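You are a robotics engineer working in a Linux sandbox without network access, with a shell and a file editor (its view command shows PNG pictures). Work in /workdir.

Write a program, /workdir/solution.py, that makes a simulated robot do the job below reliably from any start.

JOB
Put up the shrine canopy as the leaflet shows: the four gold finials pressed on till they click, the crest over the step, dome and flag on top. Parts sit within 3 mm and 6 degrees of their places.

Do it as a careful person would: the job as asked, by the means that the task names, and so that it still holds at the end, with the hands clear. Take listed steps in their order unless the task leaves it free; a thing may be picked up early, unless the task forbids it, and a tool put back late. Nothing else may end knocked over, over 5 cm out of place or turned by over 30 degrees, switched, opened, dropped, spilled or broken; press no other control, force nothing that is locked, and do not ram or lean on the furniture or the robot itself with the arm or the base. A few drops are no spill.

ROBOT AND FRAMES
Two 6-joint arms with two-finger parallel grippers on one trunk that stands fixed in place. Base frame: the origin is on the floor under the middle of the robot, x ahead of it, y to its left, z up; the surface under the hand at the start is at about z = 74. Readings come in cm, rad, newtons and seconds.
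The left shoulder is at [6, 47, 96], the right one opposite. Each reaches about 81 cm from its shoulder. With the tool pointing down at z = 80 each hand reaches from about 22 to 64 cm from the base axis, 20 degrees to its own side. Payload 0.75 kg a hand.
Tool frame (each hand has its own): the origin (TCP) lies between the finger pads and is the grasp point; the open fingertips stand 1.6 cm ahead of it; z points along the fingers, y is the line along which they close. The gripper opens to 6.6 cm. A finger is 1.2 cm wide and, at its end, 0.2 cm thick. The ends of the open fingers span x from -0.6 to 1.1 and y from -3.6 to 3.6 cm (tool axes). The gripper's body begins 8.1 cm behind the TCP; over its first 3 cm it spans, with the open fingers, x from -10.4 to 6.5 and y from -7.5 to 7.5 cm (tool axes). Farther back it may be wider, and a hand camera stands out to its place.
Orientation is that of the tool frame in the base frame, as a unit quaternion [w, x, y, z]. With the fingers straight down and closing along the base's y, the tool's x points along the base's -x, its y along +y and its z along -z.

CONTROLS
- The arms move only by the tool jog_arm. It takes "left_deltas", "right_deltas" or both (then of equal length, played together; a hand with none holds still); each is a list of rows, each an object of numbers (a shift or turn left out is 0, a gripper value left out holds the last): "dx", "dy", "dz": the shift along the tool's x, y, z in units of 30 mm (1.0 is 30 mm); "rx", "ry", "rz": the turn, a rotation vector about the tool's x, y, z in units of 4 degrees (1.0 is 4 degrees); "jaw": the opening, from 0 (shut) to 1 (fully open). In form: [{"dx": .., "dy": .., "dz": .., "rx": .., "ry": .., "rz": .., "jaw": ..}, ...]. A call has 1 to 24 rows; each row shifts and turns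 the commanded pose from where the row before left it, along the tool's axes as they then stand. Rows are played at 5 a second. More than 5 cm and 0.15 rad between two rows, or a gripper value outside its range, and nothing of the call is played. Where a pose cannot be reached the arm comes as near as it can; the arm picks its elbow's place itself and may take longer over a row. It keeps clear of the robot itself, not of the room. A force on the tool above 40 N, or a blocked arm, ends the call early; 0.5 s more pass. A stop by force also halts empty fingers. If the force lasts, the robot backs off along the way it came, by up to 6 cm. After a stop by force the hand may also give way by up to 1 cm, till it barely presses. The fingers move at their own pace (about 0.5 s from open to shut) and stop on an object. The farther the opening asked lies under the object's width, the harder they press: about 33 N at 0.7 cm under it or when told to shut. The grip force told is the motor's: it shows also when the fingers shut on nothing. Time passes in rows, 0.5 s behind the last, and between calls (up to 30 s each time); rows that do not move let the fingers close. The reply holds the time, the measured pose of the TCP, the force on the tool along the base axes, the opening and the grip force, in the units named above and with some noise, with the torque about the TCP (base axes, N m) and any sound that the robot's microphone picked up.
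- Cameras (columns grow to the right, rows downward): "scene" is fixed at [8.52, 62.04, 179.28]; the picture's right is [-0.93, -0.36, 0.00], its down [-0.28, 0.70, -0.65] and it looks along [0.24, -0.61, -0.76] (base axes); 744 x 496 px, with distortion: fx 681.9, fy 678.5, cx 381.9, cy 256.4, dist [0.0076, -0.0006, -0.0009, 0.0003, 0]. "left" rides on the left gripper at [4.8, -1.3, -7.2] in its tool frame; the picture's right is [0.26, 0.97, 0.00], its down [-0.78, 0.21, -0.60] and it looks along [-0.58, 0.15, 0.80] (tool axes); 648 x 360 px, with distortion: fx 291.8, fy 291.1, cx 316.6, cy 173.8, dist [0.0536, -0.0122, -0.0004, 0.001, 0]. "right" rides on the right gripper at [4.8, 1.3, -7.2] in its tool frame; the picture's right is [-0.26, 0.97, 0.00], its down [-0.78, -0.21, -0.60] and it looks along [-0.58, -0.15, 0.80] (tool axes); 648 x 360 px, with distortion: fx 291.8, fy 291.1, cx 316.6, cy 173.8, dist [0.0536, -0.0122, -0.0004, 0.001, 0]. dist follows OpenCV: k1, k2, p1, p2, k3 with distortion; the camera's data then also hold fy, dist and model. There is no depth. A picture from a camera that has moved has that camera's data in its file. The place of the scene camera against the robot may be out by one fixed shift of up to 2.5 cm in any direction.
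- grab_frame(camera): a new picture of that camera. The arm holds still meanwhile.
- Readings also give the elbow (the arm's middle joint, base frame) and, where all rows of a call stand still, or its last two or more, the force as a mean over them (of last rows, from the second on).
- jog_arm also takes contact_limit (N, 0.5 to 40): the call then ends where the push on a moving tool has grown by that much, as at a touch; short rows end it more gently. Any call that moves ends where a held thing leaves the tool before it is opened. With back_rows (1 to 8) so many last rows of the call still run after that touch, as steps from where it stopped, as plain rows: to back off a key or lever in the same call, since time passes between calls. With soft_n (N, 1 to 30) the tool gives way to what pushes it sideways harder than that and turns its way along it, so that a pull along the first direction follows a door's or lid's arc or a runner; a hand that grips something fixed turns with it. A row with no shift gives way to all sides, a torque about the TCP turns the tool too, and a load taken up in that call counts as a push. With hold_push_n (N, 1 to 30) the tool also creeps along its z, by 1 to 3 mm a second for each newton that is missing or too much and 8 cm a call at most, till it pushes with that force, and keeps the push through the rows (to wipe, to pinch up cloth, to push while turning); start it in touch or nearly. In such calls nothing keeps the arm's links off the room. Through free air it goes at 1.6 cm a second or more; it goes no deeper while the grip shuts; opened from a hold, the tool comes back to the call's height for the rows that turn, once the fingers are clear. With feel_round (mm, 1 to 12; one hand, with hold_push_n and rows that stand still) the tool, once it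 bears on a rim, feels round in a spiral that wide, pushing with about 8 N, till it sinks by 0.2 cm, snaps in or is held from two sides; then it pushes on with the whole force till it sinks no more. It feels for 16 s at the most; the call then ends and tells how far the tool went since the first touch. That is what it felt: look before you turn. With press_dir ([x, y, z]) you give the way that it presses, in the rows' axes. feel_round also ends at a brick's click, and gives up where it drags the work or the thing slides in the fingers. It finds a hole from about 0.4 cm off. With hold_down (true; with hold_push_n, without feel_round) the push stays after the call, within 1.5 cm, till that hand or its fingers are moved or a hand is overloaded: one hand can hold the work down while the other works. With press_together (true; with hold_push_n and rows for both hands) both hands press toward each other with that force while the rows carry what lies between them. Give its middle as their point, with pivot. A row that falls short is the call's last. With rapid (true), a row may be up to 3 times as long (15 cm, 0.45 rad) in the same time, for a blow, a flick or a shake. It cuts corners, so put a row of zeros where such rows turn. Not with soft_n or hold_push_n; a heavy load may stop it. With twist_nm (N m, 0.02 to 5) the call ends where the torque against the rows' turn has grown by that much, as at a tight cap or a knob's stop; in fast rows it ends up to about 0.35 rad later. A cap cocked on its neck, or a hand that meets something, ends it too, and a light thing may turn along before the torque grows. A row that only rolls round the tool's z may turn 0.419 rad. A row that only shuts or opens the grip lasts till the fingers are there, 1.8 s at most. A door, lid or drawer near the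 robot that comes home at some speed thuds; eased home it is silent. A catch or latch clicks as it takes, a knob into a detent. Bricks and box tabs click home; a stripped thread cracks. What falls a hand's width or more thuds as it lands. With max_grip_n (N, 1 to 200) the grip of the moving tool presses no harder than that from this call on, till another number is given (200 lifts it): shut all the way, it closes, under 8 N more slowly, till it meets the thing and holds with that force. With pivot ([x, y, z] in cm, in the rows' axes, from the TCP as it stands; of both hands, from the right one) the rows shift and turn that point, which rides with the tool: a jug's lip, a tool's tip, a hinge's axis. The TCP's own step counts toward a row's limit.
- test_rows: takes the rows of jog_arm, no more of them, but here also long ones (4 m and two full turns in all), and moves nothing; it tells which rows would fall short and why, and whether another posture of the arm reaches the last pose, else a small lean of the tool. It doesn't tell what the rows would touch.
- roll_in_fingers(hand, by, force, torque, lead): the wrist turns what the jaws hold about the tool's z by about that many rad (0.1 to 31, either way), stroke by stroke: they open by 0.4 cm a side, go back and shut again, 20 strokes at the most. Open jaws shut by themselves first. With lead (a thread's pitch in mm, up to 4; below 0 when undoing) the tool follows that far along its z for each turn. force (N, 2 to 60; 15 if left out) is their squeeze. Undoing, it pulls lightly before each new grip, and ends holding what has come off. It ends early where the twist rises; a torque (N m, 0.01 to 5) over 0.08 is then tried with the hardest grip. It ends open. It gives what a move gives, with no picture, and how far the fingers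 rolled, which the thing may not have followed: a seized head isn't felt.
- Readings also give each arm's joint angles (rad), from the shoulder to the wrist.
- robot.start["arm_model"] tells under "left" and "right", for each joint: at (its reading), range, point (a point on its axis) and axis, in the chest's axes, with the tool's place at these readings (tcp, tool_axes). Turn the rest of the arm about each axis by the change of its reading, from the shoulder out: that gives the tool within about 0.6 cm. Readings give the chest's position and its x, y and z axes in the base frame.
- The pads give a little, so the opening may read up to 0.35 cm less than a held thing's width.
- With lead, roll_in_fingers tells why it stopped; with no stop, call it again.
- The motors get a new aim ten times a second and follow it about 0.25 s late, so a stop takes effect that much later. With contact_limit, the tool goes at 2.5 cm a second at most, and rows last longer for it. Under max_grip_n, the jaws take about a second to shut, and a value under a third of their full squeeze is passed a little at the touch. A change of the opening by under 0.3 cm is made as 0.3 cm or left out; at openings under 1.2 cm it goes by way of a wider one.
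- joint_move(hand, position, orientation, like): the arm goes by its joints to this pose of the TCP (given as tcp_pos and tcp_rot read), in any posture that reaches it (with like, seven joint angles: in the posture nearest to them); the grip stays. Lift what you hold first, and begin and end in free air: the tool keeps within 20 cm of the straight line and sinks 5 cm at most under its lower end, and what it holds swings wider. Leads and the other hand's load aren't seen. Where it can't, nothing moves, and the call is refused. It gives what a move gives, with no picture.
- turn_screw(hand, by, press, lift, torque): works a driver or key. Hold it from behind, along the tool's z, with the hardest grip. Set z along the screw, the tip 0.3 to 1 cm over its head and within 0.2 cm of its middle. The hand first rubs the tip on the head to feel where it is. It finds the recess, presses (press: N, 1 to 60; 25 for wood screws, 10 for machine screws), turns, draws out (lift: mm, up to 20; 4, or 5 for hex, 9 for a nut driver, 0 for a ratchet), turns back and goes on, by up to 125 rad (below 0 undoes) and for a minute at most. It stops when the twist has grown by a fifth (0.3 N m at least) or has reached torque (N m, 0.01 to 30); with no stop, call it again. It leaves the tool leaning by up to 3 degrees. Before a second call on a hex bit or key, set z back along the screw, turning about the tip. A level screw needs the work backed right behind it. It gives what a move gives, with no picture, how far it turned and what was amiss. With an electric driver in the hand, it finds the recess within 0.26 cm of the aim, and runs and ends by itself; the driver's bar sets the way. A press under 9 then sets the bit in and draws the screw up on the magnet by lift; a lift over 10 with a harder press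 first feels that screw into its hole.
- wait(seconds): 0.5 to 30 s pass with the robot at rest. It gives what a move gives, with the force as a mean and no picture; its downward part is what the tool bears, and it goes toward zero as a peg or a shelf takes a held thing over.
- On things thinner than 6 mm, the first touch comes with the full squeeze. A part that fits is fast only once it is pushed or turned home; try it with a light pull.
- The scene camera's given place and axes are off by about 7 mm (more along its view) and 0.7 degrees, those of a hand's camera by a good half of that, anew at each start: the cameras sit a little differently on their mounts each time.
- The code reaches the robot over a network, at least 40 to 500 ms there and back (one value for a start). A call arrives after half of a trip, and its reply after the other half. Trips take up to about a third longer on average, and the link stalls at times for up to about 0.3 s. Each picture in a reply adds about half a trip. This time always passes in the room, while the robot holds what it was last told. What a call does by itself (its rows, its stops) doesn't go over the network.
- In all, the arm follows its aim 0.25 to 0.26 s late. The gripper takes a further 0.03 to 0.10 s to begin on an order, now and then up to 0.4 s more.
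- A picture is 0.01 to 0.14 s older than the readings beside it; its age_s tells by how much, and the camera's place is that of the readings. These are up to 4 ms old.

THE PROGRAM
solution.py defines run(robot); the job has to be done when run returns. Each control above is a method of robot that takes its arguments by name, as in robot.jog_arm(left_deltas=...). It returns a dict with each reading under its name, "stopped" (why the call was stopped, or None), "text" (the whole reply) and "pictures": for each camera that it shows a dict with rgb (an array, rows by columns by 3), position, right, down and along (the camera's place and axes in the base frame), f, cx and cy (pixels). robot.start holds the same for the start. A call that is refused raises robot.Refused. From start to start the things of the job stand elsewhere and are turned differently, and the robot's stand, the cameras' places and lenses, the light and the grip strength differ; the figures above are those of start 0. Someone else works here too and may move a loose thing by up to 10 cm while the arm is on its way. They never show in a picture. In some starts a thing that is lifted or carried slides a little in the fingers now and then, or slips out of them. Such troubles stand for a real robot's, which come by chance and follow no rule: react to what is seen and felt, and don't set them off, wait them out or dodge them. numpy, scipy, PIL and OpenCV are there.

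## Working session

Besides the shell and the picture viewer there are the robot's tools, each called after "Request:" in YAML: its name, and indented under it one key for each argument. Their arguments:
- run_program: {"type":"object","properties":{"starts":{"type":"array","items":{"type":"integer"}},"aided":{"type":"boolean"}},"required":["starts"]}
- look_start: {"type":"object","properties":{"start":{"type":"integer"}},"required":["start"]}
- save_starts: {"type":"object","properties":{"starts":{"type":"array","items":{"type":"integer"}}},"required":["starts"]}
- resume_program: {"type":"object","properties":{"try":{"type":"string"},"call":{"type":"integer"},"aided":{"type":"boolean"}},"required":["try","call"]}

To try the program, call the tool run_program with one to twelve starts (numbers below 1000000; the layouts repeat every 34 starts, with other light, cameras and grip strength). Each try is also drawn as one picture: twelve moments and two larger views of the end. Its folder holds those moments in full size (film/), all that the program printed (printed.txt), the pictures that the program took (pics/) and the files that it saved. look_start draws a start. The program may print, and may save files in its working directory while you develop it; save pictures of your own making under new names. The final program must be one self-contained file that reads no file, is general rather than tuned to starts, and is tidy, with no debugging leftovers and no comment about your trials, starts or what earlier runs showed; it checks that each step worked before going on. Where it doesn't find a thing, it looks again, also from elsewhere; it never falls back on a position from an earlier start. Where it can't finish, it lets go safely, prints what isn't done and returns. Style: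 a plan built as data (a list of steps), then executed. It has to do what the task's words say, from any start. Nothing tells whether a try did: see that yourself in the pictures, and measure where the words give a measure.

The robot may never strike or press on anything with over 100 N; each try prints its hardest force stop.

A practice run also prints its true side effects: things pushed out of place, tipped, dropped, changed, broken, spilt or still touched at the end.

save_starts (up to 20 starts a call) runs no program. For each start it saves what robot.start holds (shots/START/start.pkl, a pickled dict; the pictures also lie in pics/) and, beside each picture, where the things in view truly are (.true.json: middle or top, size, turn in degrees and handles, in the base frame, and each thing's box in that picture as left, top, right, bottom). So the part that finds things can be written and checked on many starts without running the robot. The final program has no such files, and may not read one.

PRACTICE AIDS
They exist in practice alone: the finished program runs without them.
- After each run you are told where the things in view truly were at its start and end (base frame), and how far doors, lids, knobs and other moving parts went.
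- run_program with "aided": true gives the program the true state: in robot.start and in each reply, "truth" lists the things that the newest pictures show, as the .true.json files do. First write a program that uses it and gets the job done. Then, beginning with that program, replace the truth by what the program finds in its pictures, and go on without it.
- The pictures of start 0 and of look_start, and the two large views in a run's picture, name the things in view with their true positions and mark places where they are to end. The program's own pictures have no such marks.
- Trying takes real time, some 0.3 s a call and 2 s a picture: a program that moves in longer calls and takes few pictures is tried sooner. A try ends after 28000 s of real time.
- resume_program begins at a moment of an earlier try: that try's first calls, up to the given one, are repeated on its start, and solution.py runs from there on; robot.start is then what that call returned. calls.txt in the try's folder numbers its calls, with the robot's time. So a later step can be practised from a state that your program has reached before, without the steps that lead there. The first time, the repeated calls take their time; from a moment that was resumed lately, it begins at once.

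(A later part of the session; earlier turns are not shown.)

```bash
cd /workdir && cat src/70_grasps.py src/80_handling.py
```

```text
# ---------------------------------------------------------------- grasps

ROUND, FACES = range(0, 360, 15), (0, 180)
# Two widths leave little room for the fingers: the wall between a slot and the plinth's edge, and the flag's collar.
WALL, COLLAR = 1.76, 1.3
# Point between the pads, its lead over the TCP, width, sides, leans from the part's axis, cost.
GRASP_FAMILIES = {
    "plinth": [((x, y, PLINTH_TOP - 0.35), 1.35, WALL, sides, range(0, 41, 10), 0)
               for x, y, sides in ((0, 7.12, FACES), (-8.62, 0, (90, 270)), (8.62, 0, (90, 270)))],
    "screen": [((0, 0, 8.3), 0, 0.6, FACES, range(0, 46, 15), 0)]
    + [((sign * x, 0, z), lead, 0.6, (side,), leans, cost) for side, sign in ((0, -1), (180, 1)) for x, z, lead, leans, cost
       in ((3.4, 7.6, 0, range(15, 91, 15), 0.3), (4.9, 7.6, 0.5, range(45, 91, 15), 1.2), (3.8, 4, 0, range(45, 121, 15), 0.6))],
    "railing": [((0, 0, 2.6), 0.3, 0.6, FACES, range(0, 61, 15), 0)]
    + [((x, 0, 3.25), 1.1, 0.6, FACES, (0, 8, 16), 1.0) for x in (-3, -1.5, 0, 1.5, 3)]
    + [((x, 0, 2.6), 0.3, 0.6, (side,), range(0, 106, 15), 0.6) for side, x in ((0, -2.8), (180, 2.8))],
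    "crest": [((0, 0, 1.9), 0.4, 0.6, FACES, range(0, 61, 15), 0)]
    + [((x, 0, 1.2), 0.8, 0.6, (side,), range(30, 121, 15), 1.0) for side, x in ((0, -3.0), (180, 3.0))],
    "pillar": [((0, 0, 11.8), 0, 2.2, ROUND, range(0, 91, 15), 0.6), ((0, 0, 6.9), 0, 1.7, ROUND, range(45, 121, 15), 0),
               ((0, 0, 0.6), 0.3, 2.2, ROUND, range(90, 151, 30), 1.5)],
    "roof": [((0, 0, 2.6), 0.9, 5.2, ROUND, range(0, 46, 15), 0)],
    "finial": [((0, 0, 1.35), 0.7, 2.1, ROUND, range(0, 121, 15), 0)],
    "dome": [((0, 0, 4.75), 1.25, 1.8, ROUND, range(0, 31, 15), 0), ((0, 0, 1.6), 0.4, 5.4, ROUND, range(0, 166, 15), 6.0),
             ((0, 0, -0.65), 1.2, 1.6, ROUND, range(105, 181, 15), 0)],
    "flag": [((0, 0, 0.65), 1.15, COLLAR, ROUND, range(0, 136, 15), 0), ((0, 0, 4.4), 0.5, 0.5, FACES, range(0, 91, 15), 1.0),
             ((0, 0, 0.35), 1.4, COLLAR, ROUND, (45, 55, 65, 75), 0.8), ((0, 0, 0.65), 1.3, COLLAR, ROUND, (80, 90, 100), 0.8),
             ((0, 0, 0.95), 1.4, COLLAR, ROUND, (105, 115, 125, 135), 0.8)],
}
SYMMETRY = {name: turn(2, np.array(ROUND if name in TURNED else FACES if name == "railing" else (0,)) * DEG)
            for name in GRASP_FAMILIES}
# How deep each part goes into its seat.
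DEPTH = {"plinth": 0, "screen": 1.4, "railing": 1.4, "pillar": 1.4, "roof": 2.0,
         "finial": 1.0, "crest": 1.0, "dome": 1.2, "flag": 1.4}
BACK_OFF, LIFT, HAND_OVER = 5.0, 3.0, 5.0


def opening(width):
    return min(FULL_GAP, width + {WALL: 0.5, COLLAR: 0.8}.get(width, 1.5))


@dataclass
class Grasps:
    """Poses of the tool in a part's frame; those of one kind differ by a symmetry of the part."""
    tools: np.ndarray
    widths: np.ndarray
    costs: np.ndarray
    kinds: np.ndarray

    def best_of_kind(self, costs):
        best = np.full(self.kinds.max() + 1, np.inf)
        np.minimum.at(best, self.kinds, costs)
        return best[self.kinds]


@cache
def grasps_of(name):
    found, kinds, part = [], {}, Scene([(SHAPES[name], np.eye(4))], hulls=True)
    for point, lead, width, sides, leans, cost in GRASP_FAMILIES[name]:
        for side, lean, roll in product(sides, leans, FACES):
            if lean == 0 and roll:
                continue
            tool = shift(point) @ turn(2, side * DEG) @ turn(1, -lean * DEG) @ DOWN @ turn(2, roll * DEG) @ shift(0, 0, -lead)
            balls = carried(hand_balls(opening(width)), tool @ shift(0, 0, [0, -1.5, -3]))
            if width == WALL or part.room(balls).min() > 0.1:
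                kind = (point[0] * (-1 if side else 1), point[2], lean, roll) if len(SYMMETRY[name]) > 1 else len(found)
                found.append((tool, width, cost, kinds.setdefault(kind, len(kinds))))
    return Grasps(*map(np.array, zip(*found)))


# The finger tips on a finial's shoulder, either side of its knob.
KNOB = 1.5
ON_SHOULDER = np.array([shift(0, 0, 2.05) @ turn(2, side * DEG) @ turn(1, -lean * DEG) @ DOWN @ turn(2, roll * DEG) @ shift(0, 0, -1.6)
                        for side, lean, roll in product(ROUND, (0, 8, 16, 24, 32), FACES)])
# The finger tips either side of the screen's top, which can be so far from side to side.
SWAY = 2.6
ASTRIDE = np.array([shift(0, -0.1, 10.3) @ turn(0, lean * DEG) @ turn(1, side * DEG) @ DOWN @ turn(2, roll * DEG) @ shift(0, 0, -0.9)
                    for lean, side, roll in product((0, 10, 20, 30), range(-45, 46, 15), FACES)])


def access(hand, name, pose, tools, widths, obstacles):
    """How awkward it is to take a part from a pose, or to leave it there, with each grasp."""
    at = pose @ tools
    joints, cost = solve(hand, at)
    others = [solve(hand, near, joints) for near in (at @ shift(0, 0, -BACK_OFF), shift(0, 0, DEPTH[name] + LIFT) @ at)]
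    for posture, apart in others:
        cost += np.where((apart < 1.1) & (posture[:, 4] * joints[:, 4] > 0.03), 0, np.inf)
    cost += 1.2 * lean_of(at @ DOWN) ** 2
    for width in np.unique(widths):
        mine = np.nonzero((widths == width) & np.isfinite(cost))[0]
        room = Room(hand, obstacles, (width, opening(width)))
        for postures, ample in ((joints, 1.0), (others[0][0], 1.5), (others[1][0], 1.2), ((joints + others[0][0]) / 2, 1.2)):
            if len(mine):
                lack = np.maximum(0, ample - room.at(postures[mine], 1.5))
                cost[mine] += np.where(lack < 1.12, 1.2 * lack ** 2 + 25 * np.maximum(0, lack - 0.9), np.inf)
                mine = mine[lack < 1.12]
    return cost


def leanings(part):
    """How a part may be leant as it is taken, and what that costs: a plate has play in its slot."""
    leans = (0, 4.5, -4.5) if part.name in ("screen", "railing") and part.parent is not None else (0,)
    return [(shift(0, 0, -0.7) @ turn(0, lean * DEG) @ shift(0, 0, 0.7), abs(lean) / 3) for lean in leans]


def clash(name, tool, width, least=0.5):
    """For each grasp, how much it is in the way of another hand that holds the part."""
    grasps, half = grasps_of(name), opening(width) / 2
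    angle = np.arccos(np.clip(grasps.tools[:, :3, 2] @ tool[:3, 2], -1, 1))
    cost = np.where(angle > 50 * DEG, 0.5 * np.maximum(0, 2.2 - angle) ** 2, np.inf)
    hand = [(FINGERS[0], shift(0, half, 0)), (FINGERS[1], shift(0, -half, 0)), (PALM, np.eye(4)),
            (FINGERS[0], shift(0, width / 2, 0)), (FINGERS[1], shift(0, -width / 2, 0))]
    scene = Scene([(shape, tool @ pose) for shape, pose in hand])
    for other in np.unique(grasps.widths):
        mine = np.nonzero((grasps.widths == other) & np.isfinite(cost))[0]
        if len(mine):
            balls = hand_balls((other, opening(other)))
            free = scene.room(carried(balls + np.outer(np.clip(-0.1 * balls[:, 2], 0, 0.8), (0, 0, 0, 1)), grasps.tools[mine]))
            cost[mine] += np.where(free > least, np.maximum(0, 2.2 - free) ** 2, np.inf)
    return cost


@cache
def clash_of(name, index):
    grasps = grasps_of(name)
    return grasps.best_of_kind(clash(name, grasps.tools[index], grasps.widths[index], 0.8))


def with_hand_over(name, values):
    """What it costs to seat a part from each grasp if it may pass to the other hand once more."""
    grasps, better = grasps_of(name), dict(values)
    for hand in HANDS:
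        theirs = values[OTHER[hand]]
        firsts = np.unique(grasps.kinds, return_index=True)[1]
        for index in firsts[theirs[firsts] < 2 * HAND_OVER + theirs.min()]:
            better[hand] = np.minimum(better[hand], theirs[index] + HAND_OVER + clash_of(name, index))
    return better


# ---------------------------------------------------------------- handling the parts

GRIPPED = np.array([0.15, 0.08, 0.15, 1.2 * DEG, 2.5 * DEG, 1.2 * DEG])
SLIPPED = np.array([0.1, 0.015, 0.1, 0.3 * DEG, 1.5 * DEG, 0.3 * DEG])
BUMPED = spread(0.06, 0.002, 0.01, 0.3)
KNOCKED = spread(0.06, 0.04, 3, 0.6)
SEEN_FROM_AFAR = spread(0.07, 0.02, 1.2, 1.0)
EMPTY = 0.15
# A finial is too small for two hands; it passes from one to the other by way of these spots on the roof.
RELAY = shift([-6.2, 6.2], 0, ROOF_TOP)


@dataclass
class Place:
    """A seat on a base, and the turns of a part under which it fits there."""
    base: Thing
    seat: np.ndarray
    turns: np.ndarray

    def needed(self, world, part):
        """How far a hand has to bring a part; the flag drops the last bit."""
        return world.pose(self.base) @ self.seat @ shift(0, 0, 0.35 * (part.name == "flag"))


class Handler(Scout):
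    """Takes parts, passes them from hand to hand, and draws boards over the table."""

    def __init__(self, robot):
        super().__init__(robot)
        self.width, self.setbacks = dict.fromkeys(HANDS, 0.0), Counter()
        self.failed = {hand: [] for hand in HANDS}

    def taking_costs(self, hand, part, pose, more=()):
        """What each grasp costs with a part at a pose; those like one that just failed cost more."""
        grasps = grasps_of(part.name)
        costs = access(hand, part.name, pose, grasps.tools, grasps.widths, self.obstacles([part]) + list(more))
        costs += strain(hand, pose @ grasps.tools)
        for tool in self.failed[hand]:
            costs += 4 * np.exp(-norm((pose @ grasps.tools - tool) * (1, 1, 1, 0.1), axis=(1, 2)) ** 2)
        return costs

    def placing_costs(self, hand, part, poses):
        """What it costs, for each grasp, to leave a part in the best of some poses."""
        grasps = grasps_of(part.name)
        return grasps.costs + grasps.best_of_kind(np.min([self.taking_costs(hand, part, pose) for pose in poses], 0))

    def routes(self, part, place):
        """For each hand and grasp, what it costs to get from there to a place, with two hand-overs at most."""
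        poses = [place.needed(self.world, part)]
        direct = {hand: self.placing_costs(hand, part, poses) + self.setbacks[hand] for hand in HANDS}
        if part.name == "finial":
            poses = self.world.pose(place.base) @ RELAY
            return {hand: np.minimum(direct[hand], self.placing_costs(hand, part, poses) + HAND_OVER - 1) for hand in HANDS}
        return with_hand_over(part.name, with_hand_over(part.name, direct))

    def choose(self, parts, routes):
        """The least cost of taking one of some parts on a route, and the hand, part, leaning and grasp for it."""
        takes = []
        for part, hand in product(parts, HANDS):
            for lean, extra in leanings(part):
                costs = extra + self.taking_costs(hand, part, self.world.pose(part) @ lean) + routes[hand]
                takes.append((costs.min(), hand, part, lean, costs.argmin()))
        return min(takes, key=lambda take: take[0])

    def route_cost(self, part, pose, routes, way):
        """The least cost of taking a part from a pose once the shrine stands at the end of the plinth's way."""
        shrine = [(SHRINE, end) for end in way[-1:]]
        return min((self.taking_costs(hand, part, pose, shrine) + routes[hand]).min() for hand in HANDS)

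    def reach_for(self, hand, part, grasp, width):
        """Bring the open fingers round a part, guided by their own camera."""
        world, planned = self.world, self.world.pose(part) @ grasp
        joints, cost = solve(hand, planned)
        joints, apart = solve(hand, planned @ shift(0, 0, -BACK_OFF), joints)
        if np.isinf(cost + apart):
            raise NoWay(f"the {part.name} is out of reach")
        self.jaws(hand, opening(width))
        self.travel(hand, joints)
        if part.parent not in HANDS:
            world.loosen(part, SEEN_FROM_AFAR)
        for stages in ((BACK_OFF, 2.0), (0,)):
            self.look(hand)
            if norm((world.pose(part) @ grasp - planned)[:3, 3]) > 1.5:
                raise Trouble(f"the {part.name} has moved")
            if stages[0]:
                self.insist(part)
            for back in stages:
                if not self.close_in(hand, world.pose(part) @ grasp, back):
                    raise Astray(part)

    def close_in(self, hand, goal, back):
        """Take the tool to a pose, or so far back from it; tell whether nothing held it off."""
        goal = goal @ shift(0, 0, -back)
        for move in range(3):
            miss = (inv(self.world.tool(hand)) @ goal)[:3, 3]
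            off = norm(miss * (1, 1, 0 if back else 1))
            log('      close', back, move, miss, self.reply[hand + '_contact_force'])
            if move and (abs(miss[2]) > 1.2 or self.push_on(hand) > 20):
                self.relax(hand)
                return norm(miss) < 0.5
            if off < (0.3 if back == BACK_OFF else 0.13) and abs(miss[2]) < 0.8:
                break
            if move:
                self.nudge(hand, goal[:3, 3] - self.world.tool(hand)[:3, 3])
            else:
                self.glide(hand, goal)
        return True

    def grip(self, hand, part, grasp, width):
        """Shut the fingers; they centre the part and turn it to lie flat between them."""
        world = self.world
        self.jaws(hand, 0)
        self.width[hand] = world.gap[hand]
        if not max(0.05, width - 0.55) < world.gap[hand] < width + 0.35:
            self.jaws(hand, opening(width))
            raise Astray(part)
        off = to_twist(inv(world.tool(hand)) @ world.pose(part) @ grasp)
        return from_twist(off * (1, 0, 1, 0, 1, 0)) @ inv(grasp)

    def pick(self, hand, part, lean, index):
        world, grasps = self.world, grasps_of(part.name)
        grasp, width, base = grasps.tools[index], grasps.widths[index], part.parent
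        self.park(OTHER[hand])
        self.failed[hand].append(world.pose(part) @ grasp)
        self.reach_for(hand, part, lean @ grasp, width + 2 * norm((lean @ grasp - grasp)[:3, 3]))
        world.put(part, self.grip(hand, part, lean @ grasp, width) @ lean, hand, GRIPPED)
        self.lift(hand)
        self.failed = {hand: [] for hand in HANDS}
        if base is not None:
            world.loosen(base.root, 2 * BUMPED)
        self.look(hand)

    def pull_nearer(self, part):
        """Pinch a loose part askew, where no proper grasp reaches it, and pull it towards the shoulder."""
        world, grasps, takes = self.world, grasps_of(part.name), []
        tools = part.pose @ grasps.tools
        tips, widths = shift(apply(tools, [(0, 0, 1.2)])[:, 0]), grasps.widths + 0.7
        for hand, swivel in product(HANDS, (-45, -30, -15, 15, 30, 45)):
            askew = tips @ turn(2, swivel * DEG) @ inv(tips) @ tools
            costs = abs(swivel) / 10 + access(hand, part.name, np.eye(4), askew, widths, self.obstacles([]))
            takes.append((costs.min(), hand, askew[costs.argmin()], widths[costs.argmin()]))
        cost, hand, tool, width = min(takes, key=lambda take: take[0])
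        log('   pull', hand, cost, tool[:3, 3], tool[:3, 2], width)
        if np.isinf(cost):
            raise NoWay(f"no hand can reach the {part.name}")
        self.park(OTHER[hand])
        self.reach_for(hand, part, inv(part.pose) @ tool, width)
        self.jaws(hand, 0)
        step = shift(*5 * unit((SHOULDER[hand] - tool[:3, 3])[:2]), 0)
        self.glide(hand, shift(0, 0, 0.4) @ step @ world.tool(hand))
        self.jaws(hand, opening(width))
        world.put(part, step @ part.pose, None, spread(1.0, 0.2, 5, 20))
        self.back_off(hand)
        self.find(part)

    def let_go(self, hand):
        self.jaws(hand, opening(self.width[hand] + 0.1))

    def lift(self, hand):
        """Draw the held part out of its seat and up; at the end of the arm's reach, also a little inwards."""
        for height in (DEPTH[self.held(hand).name] + 0.3, LIFT - 0.3):
            goal = shift(0, 0, height) @ self.world.tool(hand)
            short = max(0, 0.45 - inverse(hand, goal)[1])
            self.glide(hand, shift(short * unit(SHOULDER[hand] - goal[:3, 3])) @ goal, step=0.6)

    def back_off(self, hand):
        self.glide(hand, self.world.tool(hand) @ shift(0, 0, -BACK_OFF))

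    def get_clear(self, hand):
        """Take a hand out of a tight spot: straight up with a part, backwards without."""
        part, gap = self.held(hand), self.world.gap[hand]
        if not part and gap > EMPTY and self.reply[f"{hand}_finger_force"] > 4:
            self.jaws(hand, opening(gap))
        if self.room(hand).at(self.posture(hand)) < 1.0:
            with suppress(Trouble):
                if part:
                    self.lift(hand)
                else:
                    self.back_off(hand)

    def free_spots(self, part, way):
        """Poses in which a part can rest on the table, off the plinth's way, or a finial on the roof."""
        world = self.world
        rests = np.concatenate([turn(2, RNG.uniform(0, 7, 1500)) @ poses[0] for poses, _ in resting_poses(part.name)])
        left, right = (world.named(name).pose[1, 3] for name in BOARDS[:2])
        spots = RNG.uniform((-17, right - 25, 0), (12, left + 25, 0), (len(rests), 3)) + (world.trays_x(), 0, TABLE)
        taken = Scene(self.obstacles(world.family(part)) + [(SHRINE, pose) for pose in way], hulls=True)
        poses = shift(spots) @ rests
        poses = poses[taken.room(carried(shape_balls(part.shape), poses)) > 2.5]
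        if part.name == "finial" and not len(way):
            poses = np.concatenate([world.pose(world.named("roof")) @ spot @ SYMMETRY[part.name] for spot in RELAY] + [poses])
        return poses

    def set_down(self, hand, routes, way):
        """Lay a held part on a free spot from which, given routes, it can be taken on one."""
        world, part = self.world, self.held(hand)
        poses = shift(0, 0, 0.15) @ self.free_spots(part, way)
        tools = poses @ inv(part.pose)
        costs = access(hand, part.name, np.eye(4), tools, np.full(len(tools), self.width[hand] + 0.1),
                       self.obstacles(world.family(part)))
        log('   spots', len(poses), np.isfinite(costs).sum(), np.sort(costs)[:40:8])
        spots = np.nonzero(costs < costs.min(initial=np.inf) + 4)[0][:40]
        costs = [costs[k] + (self.route_cost(part, poses[k], routes, way) if routes else 0) for k in spots]
        log('   spot costs', np.sort(costs)[::4])
        if not np.isfinite(costs).any():
            raise NoWay(f"there is no spot to lay the {part.name} on")
        tool = tools[spots[np.argmin(costs)]]
        self.park(OTHER[hand])
        self.travel(hand, solve(hand, shift(0, 0, 3) @ tool, solve(hand, tool)[0])[0])
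        self.look(hand)
        self.glide(hand, tool)
        self.let_go(hand)
        world.put(part, world.pose(part), None, spread(0.7, 0.3, 8, 8))
        self.back_off(hand)
        self.find(part)

    def meeting(self, giver, part, grasp):
        """A posture of the giving arm in which the other can come for the part in a grasp."""
        taker, count, front = OTHER[giver], 4000, self.world.trays_x() - 12
        poses = shift(RNG.uniform((front, -20, 88), (front + 16, 20, 112), (count, 3)))
        poses[:, :3, :3] = Rotation.random(count, RNG).as_matrix()
        beside = norm((poses - self.world.named("plinth").pose)[:, :2, 3], axis=1)
        cost, postures = 0.06 * (poses[:, 2, 3] - 88) + 0.15 * np.maximum(0, 16 - beside), {}
        for hand, tool in ((giver, inv(part.pose)), (taker, grasp)):
            joints, awkward = solve(hand, poses @ tool)
            back, apart = solve(hand, poses @ tool @ shift(0, 0, -BACK_OFF), joints)
            cost += awkward + np.where((apart < 0.8) & (back[:, 4] * joints[:, 4] > 0.05), 0, np.inf)
            postures[hand] = np.stack([joints, back], 1)
        cost += 0.1 * np.abs(postures[giver][:, 0] - self.posture(giver)).sum(1)
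        rooms = {giver: Room(giver, self.obstacles([part]), self.width[giver], [(part.shape, part.pose)]),
                 taker: Room(taker, self.obstacles([part]), FULL_GAP)}
        for k in np.argsort(cost)[:min(60, np.isfinite(cost).sum())]:
            arm = Room(taker, [(ARM, links(giver, postures[giver][k, 0])[3])], FULL_GAP)
            if all(rooms[h].at(postures[h][k], 4).min() > 3 for h in HANDS) and arm.at(postures[taker][k]).min() > 2:
                return postures[giver][k, 0]
        return None

    def hand_over(self, giver, part, routes, limit):
        """Pass a part to the other hand if a route from there costs less than a limit; tell whether it did."""
        world, grasps, taker = self.world, grasps_of(part.name), OTHER[giver]
        costs = HAND_OVER + routes[taker] + clash(part.name, inv(part.pose), self.width[giver] + 0.1)
        for index in np.argsort(costs)[:min(12, (costs < limit).sum())]:
            grasp, width = grasps.tools[index], grasps.widths[index]
            posture = self.meeting(giver, part, grasp)
            if posture is not None:
                break
        else:
            return False
        self.park(taker)
        self.travel(giver, posture)
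        world.loosen(part, SLIPPED)
        self.look(giver)
        self.watch(taker, part, taker, grasp[:3, 3])
        self.look(taker)
        self.reach_for(taker, part, grasp, width)
        world.put(part, self.grip(taker, part, grasp, width), taker, GRIPPED)
        self.let_go(giver)
        self.back_off(giver)
        self.look(giver, taker)
        return True

    def handle_for(self, board, goal, handles):
        """The handle, hand and grasp to draw a board with, and how far towards a pose they take it."""
        world = self.world
        for share in (1, 0.6, 0.3):
            end, takes = between(board.pose, goal, share), []
            for handle, hand in product(handles, HANDS):
                grasps, there = grasps_of(handle.name), end @ inv(board.pose) @ world.pose(handle)
                costs = self.taking_costs(hand, handle, world.pose(handle)) + access(
                    hand, handle.name, there, grasps.tools, grasps.widths, self.obstacles(world.family(board)))
                takes.append((costs.min(), handle, hand, costs.argmin(), end))
            cost, *best = min(takes, key=lambda take: take[0])
            if cost < 9:
                return best
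        raise NoWay(f"the {board.name} cannot be drawn")

    def draw(self, board, goal, handles):
        """Draw a board over the table towards a pose, holding it by itself or by a part on it."""
        world = self.world
        handle, hand, index, end = self.handle_for(board, goal, handles)
        grasp, width = grasps_of(handle.name).tools[index], grasps_of(handle.name).widths[index]
        self.park(OTHER[hand])
        tools = np.array([between(board.pose, end, share) for share in (0, 0.5, 1)]) @ inv(board.pose) @ world.pose(handle) @ grasp
        self.watch(OTHER[hand], board, None, work=[tools, tools @ shift(0, 0, -BACK_OFF - 3)])
        self.reach_for(hand, handle, grasp, width)
        self.grip(hand, handle, grasp, width)
        hold, height = inv(board.pose) @ world.tool(hand), world.tool(hand)[2, 3]
        try:
            for _ in range(int(apart_by(board.pose, end) / 2.5) + 2):
                left = apart_by(board.pose, end)
                if left < 0.8:
                    break
                pose = between(board.pose, end, min(1 + 0.4 / left, 3.5 / left))
                tool = pose @ hold
                tool[2, 3] = height + 0.1
                self.glide(hand, tool, step=0.6)
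                board.pose = pose
                world.loosen(board, spread(0.4, 0.05, 0.5, 3))
                self.look(hand, OTHER[hand])
                log('   drawn', to_twist(inv(pose) @ board.pose) * (1, 1, 1, 57, 57, 57), to_twist(inv(board.pose @ hold) @ world.tool(hand)) * (1, 1, 1, 57, 57, 57), world.gap[hand], seen(self, board))
                self.insist(board)
                if world.gap[hand] < self.width[hand] - 0.5:
                    raise Trouble(f"the {board.name} slipped from the fingers")
            self.relax(hand)
            self.jaws(hand, opening(width))
        finally:
            level = shift(*board.pose[:2, 3], TABLE) @ turn(2, heading(board.pose[:, 0]))
            world.put(board, level, None, ON_TABLE)
        self.back_off(hand)
        self.look(hand, OTHER[hand])
```

```bash
cd /workdir && cat src/85_seating.py src/90_job.py
```

```text
# ---------------------------------------------------------------- seating a part

# Half the length of a plate's tab, and the tilt at which its first corner goes in.
TABS = {"screen": (5.0, 5 * DEG), "railing": (3.2, 7 * DEG), "crest": (2.0, 9 * DEG)}
# How far a finial stands above its seat until it is pressed home, and the forces for that.
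CLICK, PUSHES = 0.18, (13, 17, 21, 25)
# Where a tip can wait, against the mouth of its hole, until the cameras have found it.
WAITING = np.array([(x, y, LIFT + z) for z, x, y in product((0, 2), (0, -1.2, 1.2), (0, -1.2, 1.2))])


class Seating:
    """Brings a held part's tip into its hole, under both cameras, and lowers it."""

    def __init__(self, rig, hand, part, base, seat):
        self.rig, self.world, self.hand, self.part, self.base, self.seat = rig, rig.world, hand, part, base, seat
        self.depth, self.drift = DEPTH[part.name], np.zeros(3)
        toward_hand = 1 if inv(part.pose)[0, 3] > 0 else -1
        for side in (toward_hand, -toward_hand):
            half, self.tilt = side * np.array(TABS.get(part.name, (0, 0)))
            self.tip, self.mouth, self.outward = np.array([half, 0, -self.depth]), seat @ shift(half, 0, 0), np.sign(half)
            self.feet = [(x, y, -self.depth) for x, y in (CORNERS if part.name == "roof" else ((half, 0), (-half, 0)))]
            joints, _ = solve(hand, self.seated())
            self.waiting, apart = solve(hand, self.tool_for(WAITING, self.tilt), joints)
            if apart[0] < 1.5:
                self.detours = np.where(apart < 1.5, norm(WAITING - WAITING[0], axis=1), np.inf)
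                return
        raise NoWay(f"the place of the {part.name} is out of reach")

    def tool_for(self, place, tilt):
        """The tool's pose with the tip at a place against the mouth of the hole."""
        tip = self.world.pose(self.base) @ self.mouth @ shift(place) @ turn(1, tilt)
        return tip @ shift(-self.tip) @ inv(self.part.pose)

    def seated(self):
        return self.tool_for((0, 0, -self.depth), 0)

    def now(self, points):
        return apply(inv(self.world.pose(self.base) @ self.mouth) @ self.world.pose(self.part), points)

    def tip_now(self):
        return self.now([self.tip])[0]

    def still_to_go(self):
        return self.now(self.feet)[:, 2].max() + self.depth

    def glide(self, place, tilt, step=1.0, push=0):
        self.rig.glide(self.hand, self.tool_for(place, tilt), step, apply(self.part.pose, [self.tip])[0], push)

    def slide(self, place):
        """Take the tip to a place without turning the hand."""
        step = (self.world.pose(self.base) @ self.seat)[:3, :3] @ (place - self.tip_now())
        self.rig.glide(self.hand, shift(step) @ self.world.tool(self.hand), 0.6)

    def measure(self, touched=True):
        if touched:
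            self.world.loosen(self.part, SLIPPED)
            self.world.loosen(self.base.root, BUMPED)
        self.rig.look(self.hand, OTHER[self.hand])
        log('   tip', self.tip_now(), 'rot', np.degrees(to_twist(inv(self.world.pose(self.base) @ self.seat) @ self.world.pose(self.part))[3:]), self.rig.reply[self.hand + '_contact_force'], seen(self.rig, self.part), seen(self.rig, self.base), true_finial(self.rig, self.part))
        self.rig.insist(self.base, self.part)
        return self.tip_now()

    def watch(self, stay):
        work = [self.seated(), self.seated() @ shift(0, 0, -BACK_OFF)]
        self.rig.watch(OTHER[self.hand], self.part, self.base, self.tip, stay, work)
        self.measure(False)

    def approach(self):
        rig, hand = self.rig, self.hand
        rig.park(OTHER[hand])
        costs = 0.15 * self.detours + 0.3 * strain(hand, forward(hand, self.waiting)) - rig.room(hand).at(self.waiting, 1.6)
        log('   waiting', WAITING[costs.argmin()], rig.room(hand).at(self.waiting, 1.6)[[0, costs.argmin()]])
        rig.travel(hand, self.waiting[costs.argmin()])
        self.world.loosen(self.part, SLIPPED)
        rig.look(hand)
        self.watch(0.0)
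        if np.isinf(rig.seating_turn(hand, self.part, Place(self.base, self.seat, np.eye(4)[None]))[1]):
            raise Trouble(f"the {self.part.name} has shifted in the fingers")
        if WAITING[costs.argmin(), :2].any():
            self.glide(WAITING[costs.argmin()] * (0, 0, 1), self.tilt)

    def enter(self):
        """Lower the tip over the hole, steering as it goes; tell whether it went in."""
        over, across = np.array([-0.35 * self.outward, 0, 0]), (0.3 if self.outward else 1, 1, 0)
        self.glide(over + (0, 0, 1.2), self.tilt)
        self.measure(False)
        for height in (0.7, 0.35, 0.3):
            miss = self.tip_now() - over
            if norm(miss * across) > 0.07 or miss[2] > 0.6:
                self.slide(over + (0, 0, height))
        for depth in (0.5, 0.6, 0.75):
            self.slide(over - self.drift - (0, 0, depth))
            tip = self.measure()
            if tip[2] < -0.3:
                return True
            miss = (tip - over) * across
            self.drift = np.clip(self.drift + 0.35 * miss, -0.25, 0.25)
            if norm(miss) > 0.2 or self.rig.push_on(self.hand) > 10:
                break
        return False

    def level(self):
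        """Slide a tab's corner to the end of its slot, then lower the other corner; tell whether it is still in."""
        for _ in range(3):
            tip = self.tip_now()
            if tip[0] * self.outward > -0.05:
                break
            self.rig.nudge(self.hand, (self.world.pose(self.base) @ self.seat)[:3, 0] * (0.1 * self.outward - tip[0]))
            self.measure()
        self.glide((0.12 * self.outward, 0, np.clip(self.tip_now()[2], -0.6, -0.4)), 0, 0.25)
        return self.measure()[2] < -0.15

    def lower(self):
        """Lower the part step by step, with a light push where it stalls; tell whether it came down."""
        stalls, rest = 0, CLICK if self.part.name == "finial" else 0
        while self.still_to_go() > rest + 0.12 and stalls < 3 and (not stalls or self.rig.push_on(self.hand) < 13):
            before = self.still_to_go()
            self.glide((0, 0, max(rest - 0.12, before - 0.9) - self.depth), 0, 0.4, 3 * stalls)
            self.measure()
            stalls += self.still_to_go() > before - 0.12
        return self.still_to_go() < 0.55

    def run(self):
        self.approach()
        for attempt in range(8):
            if self.enter() and (not self.outward or self.level()) and self.lower():
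                return
            self.slide(self.tip_now() * (1, 1, 0) + (0, 0, 1.8))
            if attempt % 2:
                self.watch(np.inf)
        raise Trouble(f"the {self.part.name} does not go in")


# ---------------------------------------------------------------- the job

class Builder(Handler):
    """The steps of the job. A step that is done already does nothing, so the plan can be begun anew."""

    drawn, tray_home = False, None

    def recover(self, trouble):
        """Get the hands clear, and bring the model back in line with the table."""
        world = self.world
        for hand in HANDS:
            if self.held(hand) and world.gap[hand] < EMPTY:
                world.lose(self.held(hand))
        for hand in sorted(HANDS, key=lambda hand: bool(self.held(hand))):
            self.get_clear(hand)
        doubted = self.vouched = trouble.thing if isinstance(trouble, Astray) else None
        if doubted and doubted.parent in HANDS:
            if not self.confirm(doubted):
                self.lay_aside(doubted.parent)
        elif doubted and not doubted.lost:
            for thing in dict.fromkeys((doubted.root, doubted)):
                self.find(thing)
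        for thing in world.things:
            if self.surveyed and thing.lost and thing.parent is None:
                self.find(thing)

    def lay_aside(self, hand, routes=None):
        """Set a part down where neither the plinth nor the shrine will be; the screen goes back into its tray."""
        world, part = self.world, self.held(hand)
        if part.name == "screen":
            self.seat(part, Place(world.named("parts tray"), SCREEN_SLOT, SYMMETRY["screen"]), np.eye(4))
        elif world.named("roof").seat is not None:
            self.set_down(hand, routes, [])
        else:
            self.set_down(hand, routes, [world.named("plinth").pose] if self.drawn else self.plinth_way())

    def free_hands(self):
        for hand in filter(self.held, HANDS):
            self.lay_aside(hand)

    def seating_turn(self, hand, part, place):
        """The turn of the held part under which this hand can seat it best, and the cost."""
        costs = access(hand, part.name, place.needed(self.world, part), place.turns @ inv(part.pose),
                       np.full(len(place.turns), self.width[hand] + 0.1), self.obstacles([part]))
        return place.turns[costs.argmin()], costs.min()

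    def take(self, parts, routes):
        """Pick up one of some like parts for a route or, if none allows that, in any way."""
        for _ in range(5):
            self.free_hands()
            cost, hand, part, *grasp = self.choose(parts, routes)
            if np.isinf(cost) or len(self.failed[hand]) > 1:
                cost, hand, part, *grasp = self.choose(parts, dict.fromkeys(HANDS, grasps_of(part.name).costs))
            if np.isfinite(cost):
                log(part.name, hand, grasp[1], 'cost %.1f' % cost, np.degrees(lean_of(grasps_of(part.name).tools[grasp[1]] @ DOWN)).round(), grasps_of(part.name).tools[grasp[1]][:3, 3])
                with suppress(NoWay):
                    return self.pick(hand, part, *grasp)
            elif part.parent is None:
                self.pull_nearer(part)
        raise NoWay(f"no hand can take the {part.name}")

    def fetch(self, parts, place):
        """Get one of some like parts into a hand that can seat it; returns it and its turn."""
        routes, passes = self.routes(parts[0], place), 0
        for _ in range(10):
            part = next((part for part in parts if part.parent in HANDS), None)
            if part is None:
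                strays = [part for part in parts if part.parent is place.base] or [part for part in parts if not part.parent]
                self.take(strays or parts, routes)
                continue
            hand = part.parent
            spin, cost = self.seating_turn(hand, part, place)
            cost += self.setbacks[hand]
            if cost > 12 and passes < 3 and self.hand_over(hand, part, routes, cost):
                passes += 1
            elif np.isfinite(cost):
                return part, spin
            else:
                self.setbacks[hand] += 3
                routes, passes = self.routes(part, place), 0
                self.lay_aside(hand, routes)
        raise NoWay(f"found no grasp in which the {parts[0].name} can be seated")

    def offset(self, part, place):
        """The twist from a place to a part, under the turn that fits best; both faces of a plate look alike."""
        turns = SYMMETRY["railing"] if part.name in PLATES else place.turns
        off = inv(self.world.pose(place.base) @ place.seat @ turns) @ self.world.pose(part)
        return to_twist(off[off[:, 0, 0].argmax()]) * (1, 1, 1, 1, 1, part.name not in TURNED)

    def sits(self, part, place):
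        off = self.offset(part, place)
        if part.name == "finial":
            return norm(off[:3] - (0, 0, CLICK)) < 0.45 and norm(off[3:]) < 10 * DEG
        off[3] *= 0.6 if part.name == "screen" else 1
        return norm(off[:3]) < 0.28 and norm(off[3:]) < (4 if part.name == "flag" else 5) * DEG

    def bring(self, parts, place):
        part, spin = self.fetch(parts, place)
        self.seat(part, place, spin)

    def seat(self, part, place, spin):
        """Seat a held part at a place, under a turn, and see that it sits there."""
        world = self.world
        hand, seat = part.parent, place.seat if part.name in TURNED else place.seat @ spin
        seating, snaps = Seating(self, hand, part, place.base, place.seat @ spin), self.snaps
        self.setbacks[hand] += 2
        seating.run()
        self.setbacks.clear()
        if part.name == "finial" and self.snaps == snaps:
            self.press(hand, seating.seated(), PUSHES)
        else:
            self.relax(hand)
        loose = spread(0.08, 0.06 + abs(seating.still_to_go()) / 2 + CLICK * (part.name == "finial"), 2, 4 if part.name == "flag" else 1)
        part.fast = self.snaps > snaps and part.name == "finial"
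        world.put(part, seat, place.base, SEATED if part.fast else loose)
        self.let_go(hand)
        self.back_off(hand)
        self.look(hand, OTHER[hand])
        log('   seated', self.offset(part, place) * (1, 1, 1, 57, 57, 57), seen(self, part), true_finial(self, part))
        if not part.fast and (part.name in PLAY or not self.shows(part, 0.6) or not self.sits(part, place)):
            self.find(part)
        if not self.sits(part, place):
            raise Trouble(f"the {part.name} does not sit in its place")
        self.vouched = None

    def fit(self, name, base, seat):
        """Fill a seat of the shrine, unless a part sits in it already."""
        world, place = self.world, Place(self.world.named(base), seat, SYMMETRY[name])
        parts = [thing for thing in world.things if thing.name == name]
        while not any(part.seat is seat for part in parts):
            part = next((part for part in parts if part.parent not in HANDS and self.sits(part, place)), None)
            if part is None:
                self.bring([part for part in parts if part.seat is None and not part.fast], place)
                continue
            if part.parent is not place.base:
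                world.put(part, inv(world.pose(place.base)) @ world.pose(part), place.base, SEATED)
            part.seat = seat

    def best_hand(self, part, tools, gaps, extra=0):
        """The hand, and which of some tool poses, to work on a part with the finger tips."""
        obstacles = self.obstacles([part])
        costs = {hand: access(hand, part.name, np.eye(4), tools, gaps, obstacles) + strain(hand, tools)
                 + extra + self.setbacks[hand] for hand in HANDS}
        hand = min(HANDS, key=lambda hand: costs[hand].min())
        log('   best hand', hand, costs[hand].min(), tools[costs[hand].argmin()][:3, 2])
        if np.isinf(costs[hand].min()):
            raise NoWay(f"no hand can get at the {part.name}")
        self.setbacks[hand] += 2
        self.park(OTHER[hand])
        return hand, costs[hand].argmin()

    def set_upright(self, screen, place):
        """Centre the top of the screen between the finger tips, without squeezing it."""
        tools = place.needed(self.world, screen) @ ASTRIDE
        hand, index = self.best_hand(screen, tools, np.full(len(tools), SWAY))
        self.reach_for(hand, place.base, place.seat @ ASTRIDE[index], SWAY)
        self.jaws(hand, 0.8 + 1.4 * abs(ASTRIDE[index, 1, 2]))
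        self.jaws(hand, opening(SWAY))
        self.world.put(screen, place.seat, place.base, SEATED)
        self.back_off(hand)

    def check_screen(self, base, seat):
        """Before the roof goes on, see whether a pillar has tipped the screen in its slot, and put that right."""
        world, screen = self.world, self.world.named("screen")
        place = Place(world.named(base), seat, SYMMETRY["screen"])
        if world.named("roof").parent is not None:
            return
        with suppress(NoWay):
            for tries_left in (3, 2, 1, 0):
                world.put(screen, screen.pose, screen.parent, KNOCKED)
                self.find(screen)
                log('   checked', self.offset(screen, place) * (1, 1, 1, 57, 57, 57), seen(self, screen), true_finial(self, screen))
                if not tries_left or not self.sits(screen, place) or abs(self.offset(screen, place)[3]) < 2.2 * DEG:
                    break
                self.set_upright(screen, place)
        self.setbacks.clear()
        self.fit("screen", base, seat)

    def press_shoulder(self, part):
        """Press on a finial's shoulder with the finger tips."""
        tools = self.world.pose(part) @ ON_SHOULDER
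        hand, index = self.best_hand(part, tools, np.full(len(tools), KNOB), 15 * lean_of(tools @ DOWN) ** 2)
        tool = ON_SHOULDER[index]
        self.reach_for(hand, part, shift(0, 0, 0.3) @ tool, KNOB)
        self.jaws(hand, KNOB)
        part.fast = self.press(hand, self.world.pose(part) @ tool, PUSHES)
        self.jaws(hand, opening(KNOB))
        self.back_off(hand)

    def press_home(self, seat):
        """Press a finial that gave no snap again, until it gives one or is seen to be down."""
        part = next(thing for thing in self.world.things if thing.seat is seat)
        place = Place(part.parent, seat, SYMMETRY[part.name])
        for allowed in (0.06, 0.1, 0.14, 0.18):
            if not part.fast:
                self.press_shoulder(part)
                self.world.put(part, seat, place.base, SEATED if part.fast else spread(0.05, CLICK, 2, 1))
            if not part.fast:
                self.find(part)
                if not self.sits(part, place):
                    raise Trouble("the finial has come off")
                part.fast = self.offset(part, place)[2] < allowed
        if not part.fast:
            raise Trouble("the finial does not snap home")
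        part.seat = seat
        self.setbacks.clear()

    def plinth_way(self):
        """Poses of the plinth from where it is to where both arms reach it well, clear of the trays."""
        world, plinth = self.world, self.world.named("plinth")
        trays = Scene(world.placed(world.named(name) for name in BOARDS[:2]))
        goals = shift(max(33.0, world.trays_x() - 11), np.arange(-45, 20), TABLE) @ turn(2, -90 * DEG)
        ways = np.array([[between(plinth.pose, goal, share) for share in np.linspace(0, 1, 8)] for goal in goals])
        room = trays.room(carried(shape_balls(plinth.shape), ways))
        tight = np.maximum(0, np.minimum(0.5, room[:, 0]) - room.min(1)) + np.maximum(0, 1.5 - room[:, -1])
        return ways[(np.abs(goals[:, 1, 3]) + 20 * tight).argmin()]

    def clear_way(self, name, height):
        """Move the dome or the flag if it is in the plinth's way or, after that, would end up behind the shrine."""
        world, thing = self.world, self.world.named(name)
        if any(other.seat is not None for other in world.things):
            return
        way = self.plinth_way()
        routes = self.routes(thing, Place(None, way[-1] @ shift(0, 0, height), SYMMETRY[name]))
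        if thing.parent not in HANDS:
            swept = Scene([(SHAPES["plinth"], pose) for pose in way])
            if (self.route_cost(thing, world.pose(thing), routes, way) < 14 if self.drawn
                    else thing.parent or swept.room(carried(shape_balls(thing.shape), thing.pose)) > 2.5):
                return
        hole = Place(world.named("roof tray"), shift(*DOME_HOLE, TRAY_TOP), SYMMETRY[name])
        if name == "dome" and thing.parent is None and self.choose([thing], self.routes(thing, hole))[0] < 14:
            self.bring([thing], hole)
            return
        if thing.parent not in HANDS:
            self.take([thing], dict.fromkeys(HANDS, grasps_of(name).costs))
        self.lay_aside(thing.parent, routes)

    def draw_plinth(self):
        plinth = self.world.named("plinth")
        goal = self.plinth_way()[-1]
        for _ in range(5):
            if apart_by(plinth.pose, goal) < (4.5 if self.drawn else 1.8):
                self.drawn = True
                return
            self.free_hands()
            self.draw(plinth, goal, [t for t in self.world.family(plinth) if t.name in ("plinth", "railing", "screen")])
        raise Trouble("the plinth does not come nearer")

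    def draw_tray(self, goal):
        tray = self.world.named("parts tray")
        self.free_hands()
        self.draw(tray, goal, [thing for thing in self.world.family(tray) if thing.name == "railing"])

    def reach_screen(self, base, seat):
        """Draw the parts tray towards the left arm until that can take the screen."""
        world, tray, screen = self.world, self.world.named("parts tray"), self.world.named("screen")
        while screen.parent is tray and self.choose([screen], self.routes(screen, Place(world.named(base), seat, SYMMETRY["screen"])))[0] > 12:
            self.tray_home = tray.pose if self.tray_home is None else self.tray_home
            if apart_by(tray.pose, self.tray_home) > 11:
                return
            self.draw_tray(shift(*3.4 * unit(SHOULDER["left"][:2] - world.pose(screen)[:2, 3]), 0) @ tray.pose)

    def return_tray(self):
        tray = self.world.named("parts tray")
        for _ in range(4):
            if self.tray_home is None or norm((tray.pose - self.tray_home)[:2, 3]) < 3.8:
                self.tray_home = None
                return
            self.draw_tray(between(self.tray_home, tray.pose, 2.5 / apart_by(tray.pose, self.tray_home)))
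        raise Trouble("the tray does not go back")

    def inspect(self):
        """Look the shrine over from both sides, and take the hands clear of it."""
        world = self.world
        for hand in HANDS:
            self.park(OTHER[hand])
            self.watch(hand, world.named("flag"), hand, stay=np.inf)
            self.look(hand)
            self.insist(*map(world.named, ("plinth", "roof", "crest", "dome", "flag")))
        for part in map(world.named, ("crest", "flag")):
            log('   final', part.name, to_twist(inv(part.seat) @ part.pose) * (1, 1, 1, 57, 57, 57))
            if not self.sits(part, Place(part.parent, part.seat, SYMMETRY[part.name])):
                part.seat = None
                raise Trouble(f"the {part.name} has shifted")
        for hand in HANDS:
            self.park(hand)

    def give_up(self):
        """Let go of all that is held, on the table if there is no better place, and take the hands clear."""
        for hand in HANDS:
            with suppress(Trouble):
                self.get_clear(hand)
                if self.held(hand):
                    self.lay_aside(hand)
            with suppress(Trouble):
                self.get_clear(hand)
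                if self.held(hand):
                    self.set_down(hand, None, [])
            with suppress(Trouble):
                self.park(hand)
```

```bash
cd /workdir && cat src/95_plan.py; cat dev/ed.py; cat dev/sum.py
```

```text
def on_plinth(x, y, yaw=0):
    return "plinth", shift(x, y, PLINTH_TOP) @ turn(2, yaw * DEG)


def finial_steps(corner, x, y):
    seat = shift(x, y, ROOF_TOP)
    return [(f"{corner} finial", Builder.fit, ("finial", "roof", seat)),
            (f"press the {corner} finial home", Builder.press_home, (seat,))]


ROOF_SEAT = PLINTH_TOP + PILLAR_TOP
BACK = on_plinth(0, 5.9)
CLEAR_WAY = [
    ("get the flag out of the way", Builder.clear_way, ("flag", ROOF_SEAT + HUB_TOP + DOME_TOP)),
    ("get the dome out of the way", Builder.clear_way, ("dome", ROOF_SEAT + HUB_TOP)),
]
PLAN = [
    ("find the parts", Builder.survey, ()),
    *CLEAR_WAY,
    ("draw the plinth within reach", Builder.draw_plinth, ()),
    *CLEAR_WAY,
    ("bring the screen within reach", Builder.reach_screen, BACK),
    ("back screen", Builder.fit, ("screen", *BACK)),
    ("put the tray back", Builder.return_tray, ()),
    ("right railing", Builder.fit, ("railing", *on_plinth(7.4, 0, 90))),
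    ("left railing", Builder.fit, ("railing", *on_plinth(-7.4, 0, 90))),
    ("back right pillar", Builder.fit, ("pillar", *on_plinth(7.4, 5.9))),
    ("back left pillar", Builder.fit, ("pillar", *on_plinth(-7.4, 5.9))),
    ("front right pillar", Builder.fit, ("pillar", *on_plinth(7.4, -5.9))),
    ("front left pillar", Builder.fit, ("pillar", *on_plinth(-7.4, -5.9))),
    ("see that the screen is still upright", Builder.check_screen, BACK),
    ("roof", Builder.fit, ("roof", "plinth", shift(0, 0, ROOF_SEAT))),
    *finial_steps("back right", 7.4, 5.9),
    *finial_steps("front right", 7.4, -5.9),
    *finial_steps("back left", -7.4, 5.9),
    *finial_steps("front left", -7.4, -5.9),
    ("crest", Builder.fit, ("crest", "roof", shift(0, -6.8, ROOF_TOP))),
    ("dome", Builder.fit, ("dome", "roof", shift(0, 0, HUB_TOP))),
    ("flag", Builder.fit, ("flag", "dome", shift(0, 0, DOME_TOP))),
    ("look the shrine over", Builder.inspect, ()),
]
ATTEMPTS = 8


def run(robot):
    builder, failures, trouble, at = Builder(robot), Counter(), None, 0
    while failures[at] < ATTEMPTS:
        try:
            if trouble:
                builder.recover(trouble)
            for at, (_, action, arguments) in enumerate(PLAN):
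                log_step(builder, at)
                action(builder, *arguments)
            print("The shrine canopy is up.")
            return
        except Trouble as new:
            print(f"{PLAN[at][0]}: {new}")
            log_trouble(builder)
            failures[at] += 1
            trouble = new
    builder.give_up()
    print("Not done:", ", ".join(title for title, _, _ in PLAN[at:]))
def sub(path,a,b):
    path='/workdir/src/'+[f for f in __import__('os').listdir('/workdir/src') if f.startswith(path)][0]
    s=open(path).read(); assert s.count(a)==1,(path,a,s.count(a)); open(path,'w').write(s.replace(a,b))
def between(path,a,z,b):
    """replace from the start of text a up to (not including) text z"""
    path='/workdir/src/'+[f for f in __import__('os').listdir('/workdir/src') if f.startswith(path)][0]
    s=open(path).read(); assert s.count(a)==1,(path,a,s.count(a)); i=s.index(a); j=s.index(z,i+1) if z else len(s); open(path,'w').write(s[:i]+b+s[j:])
"""sum.py run: troubles and final truth check of each start of a run"""
import sys,glob,pickle,numpy as np,re
def check(T):
    g=lambda n:[t for t in T if t['name']==n]; p=g('canopy plinth')[0]; a=np.radians(p['yaw']); R=np.array([[np.cos(a),-np.sin(a)],[np.sin(a),np.cos(a)]])
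    loc=lambda t:np.r_[R.T@(np.array(t['centre'][:2])-p['centre'][:2])-(0,.9),t['centre'][2]]
    C=[(x,y) for x in(-7.4,7.4) for y in(-5.9,5.9)]; bad=[]
    want=[('pillar',(x,y,83.2)) for x,y in C]+[('gold finial',(x,y,91.7)) for x,y in C]+[('back screen',(0,5.9,81.5)),('side railing',(7.4,0,78)),('side railing',(-7.4,0,78)),('canopy roof',(0,0,90.7)),('crest',(0,-6.8,91.6)),('dome',(0,0,94.3)),('saffron flag',(1.35,0,99.4))]
    for n,w in want:
        ts=g(n)
        if not ts: bad.append(n+'?'); continue
        t=min(ts,key=lambda t:np.linalg.norm(loc(t)-w)); d=loc(t)-w
        if np.linalg.norm(d)>.27 or t['tilt']>3 or ('finial' in n and d[2]>.05): bad.append('%s%s'%(n.split()[-1],np.round(d,1)))
    for n in('back screen','crest','canopy roof'):
        for t in g(n):
            if abs((t['yaw']-p['yaw']+180)%360-180)>4: bad.append('%s YAW %d'%(n,t['yaw']-p['yaw']))
    f=g('saffron flag'); return bad,(f[0]['yaw']-p['yaw']) if f else None
for r in sorted(glob.glob('/workdir/runs/%s*'%sys.argv[1])):
    L=open(r+'/log.txt').read().split('\n'); step=''
    try:
        P=pickle.load(open(r+'/log.pkl','rb')); T=[rep['truth'] for _,_,rep in P if rep.get('truth')]
        res=check(T[-1]) if T else 'unaided'
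    except Exception as e: res=repr(e)
    print('##',r.split('/')[-1],L[-2].strip()[:40],'bad,flagyaw',res)
    last=None
    for l in L:
        if '==' in l: step=l.split('==')[1].split(' t ')[0]
        if 'TROUBLE' in l or ('TEXT' in l and 'snap' not in l) or 'Error' in l:
            s=l.replace('!! TROUBLE ','').replace('fit bring ','')[:170]
            if s[5:]!=last: print('  ',s,'@'+step)
            last=s[5:]
```

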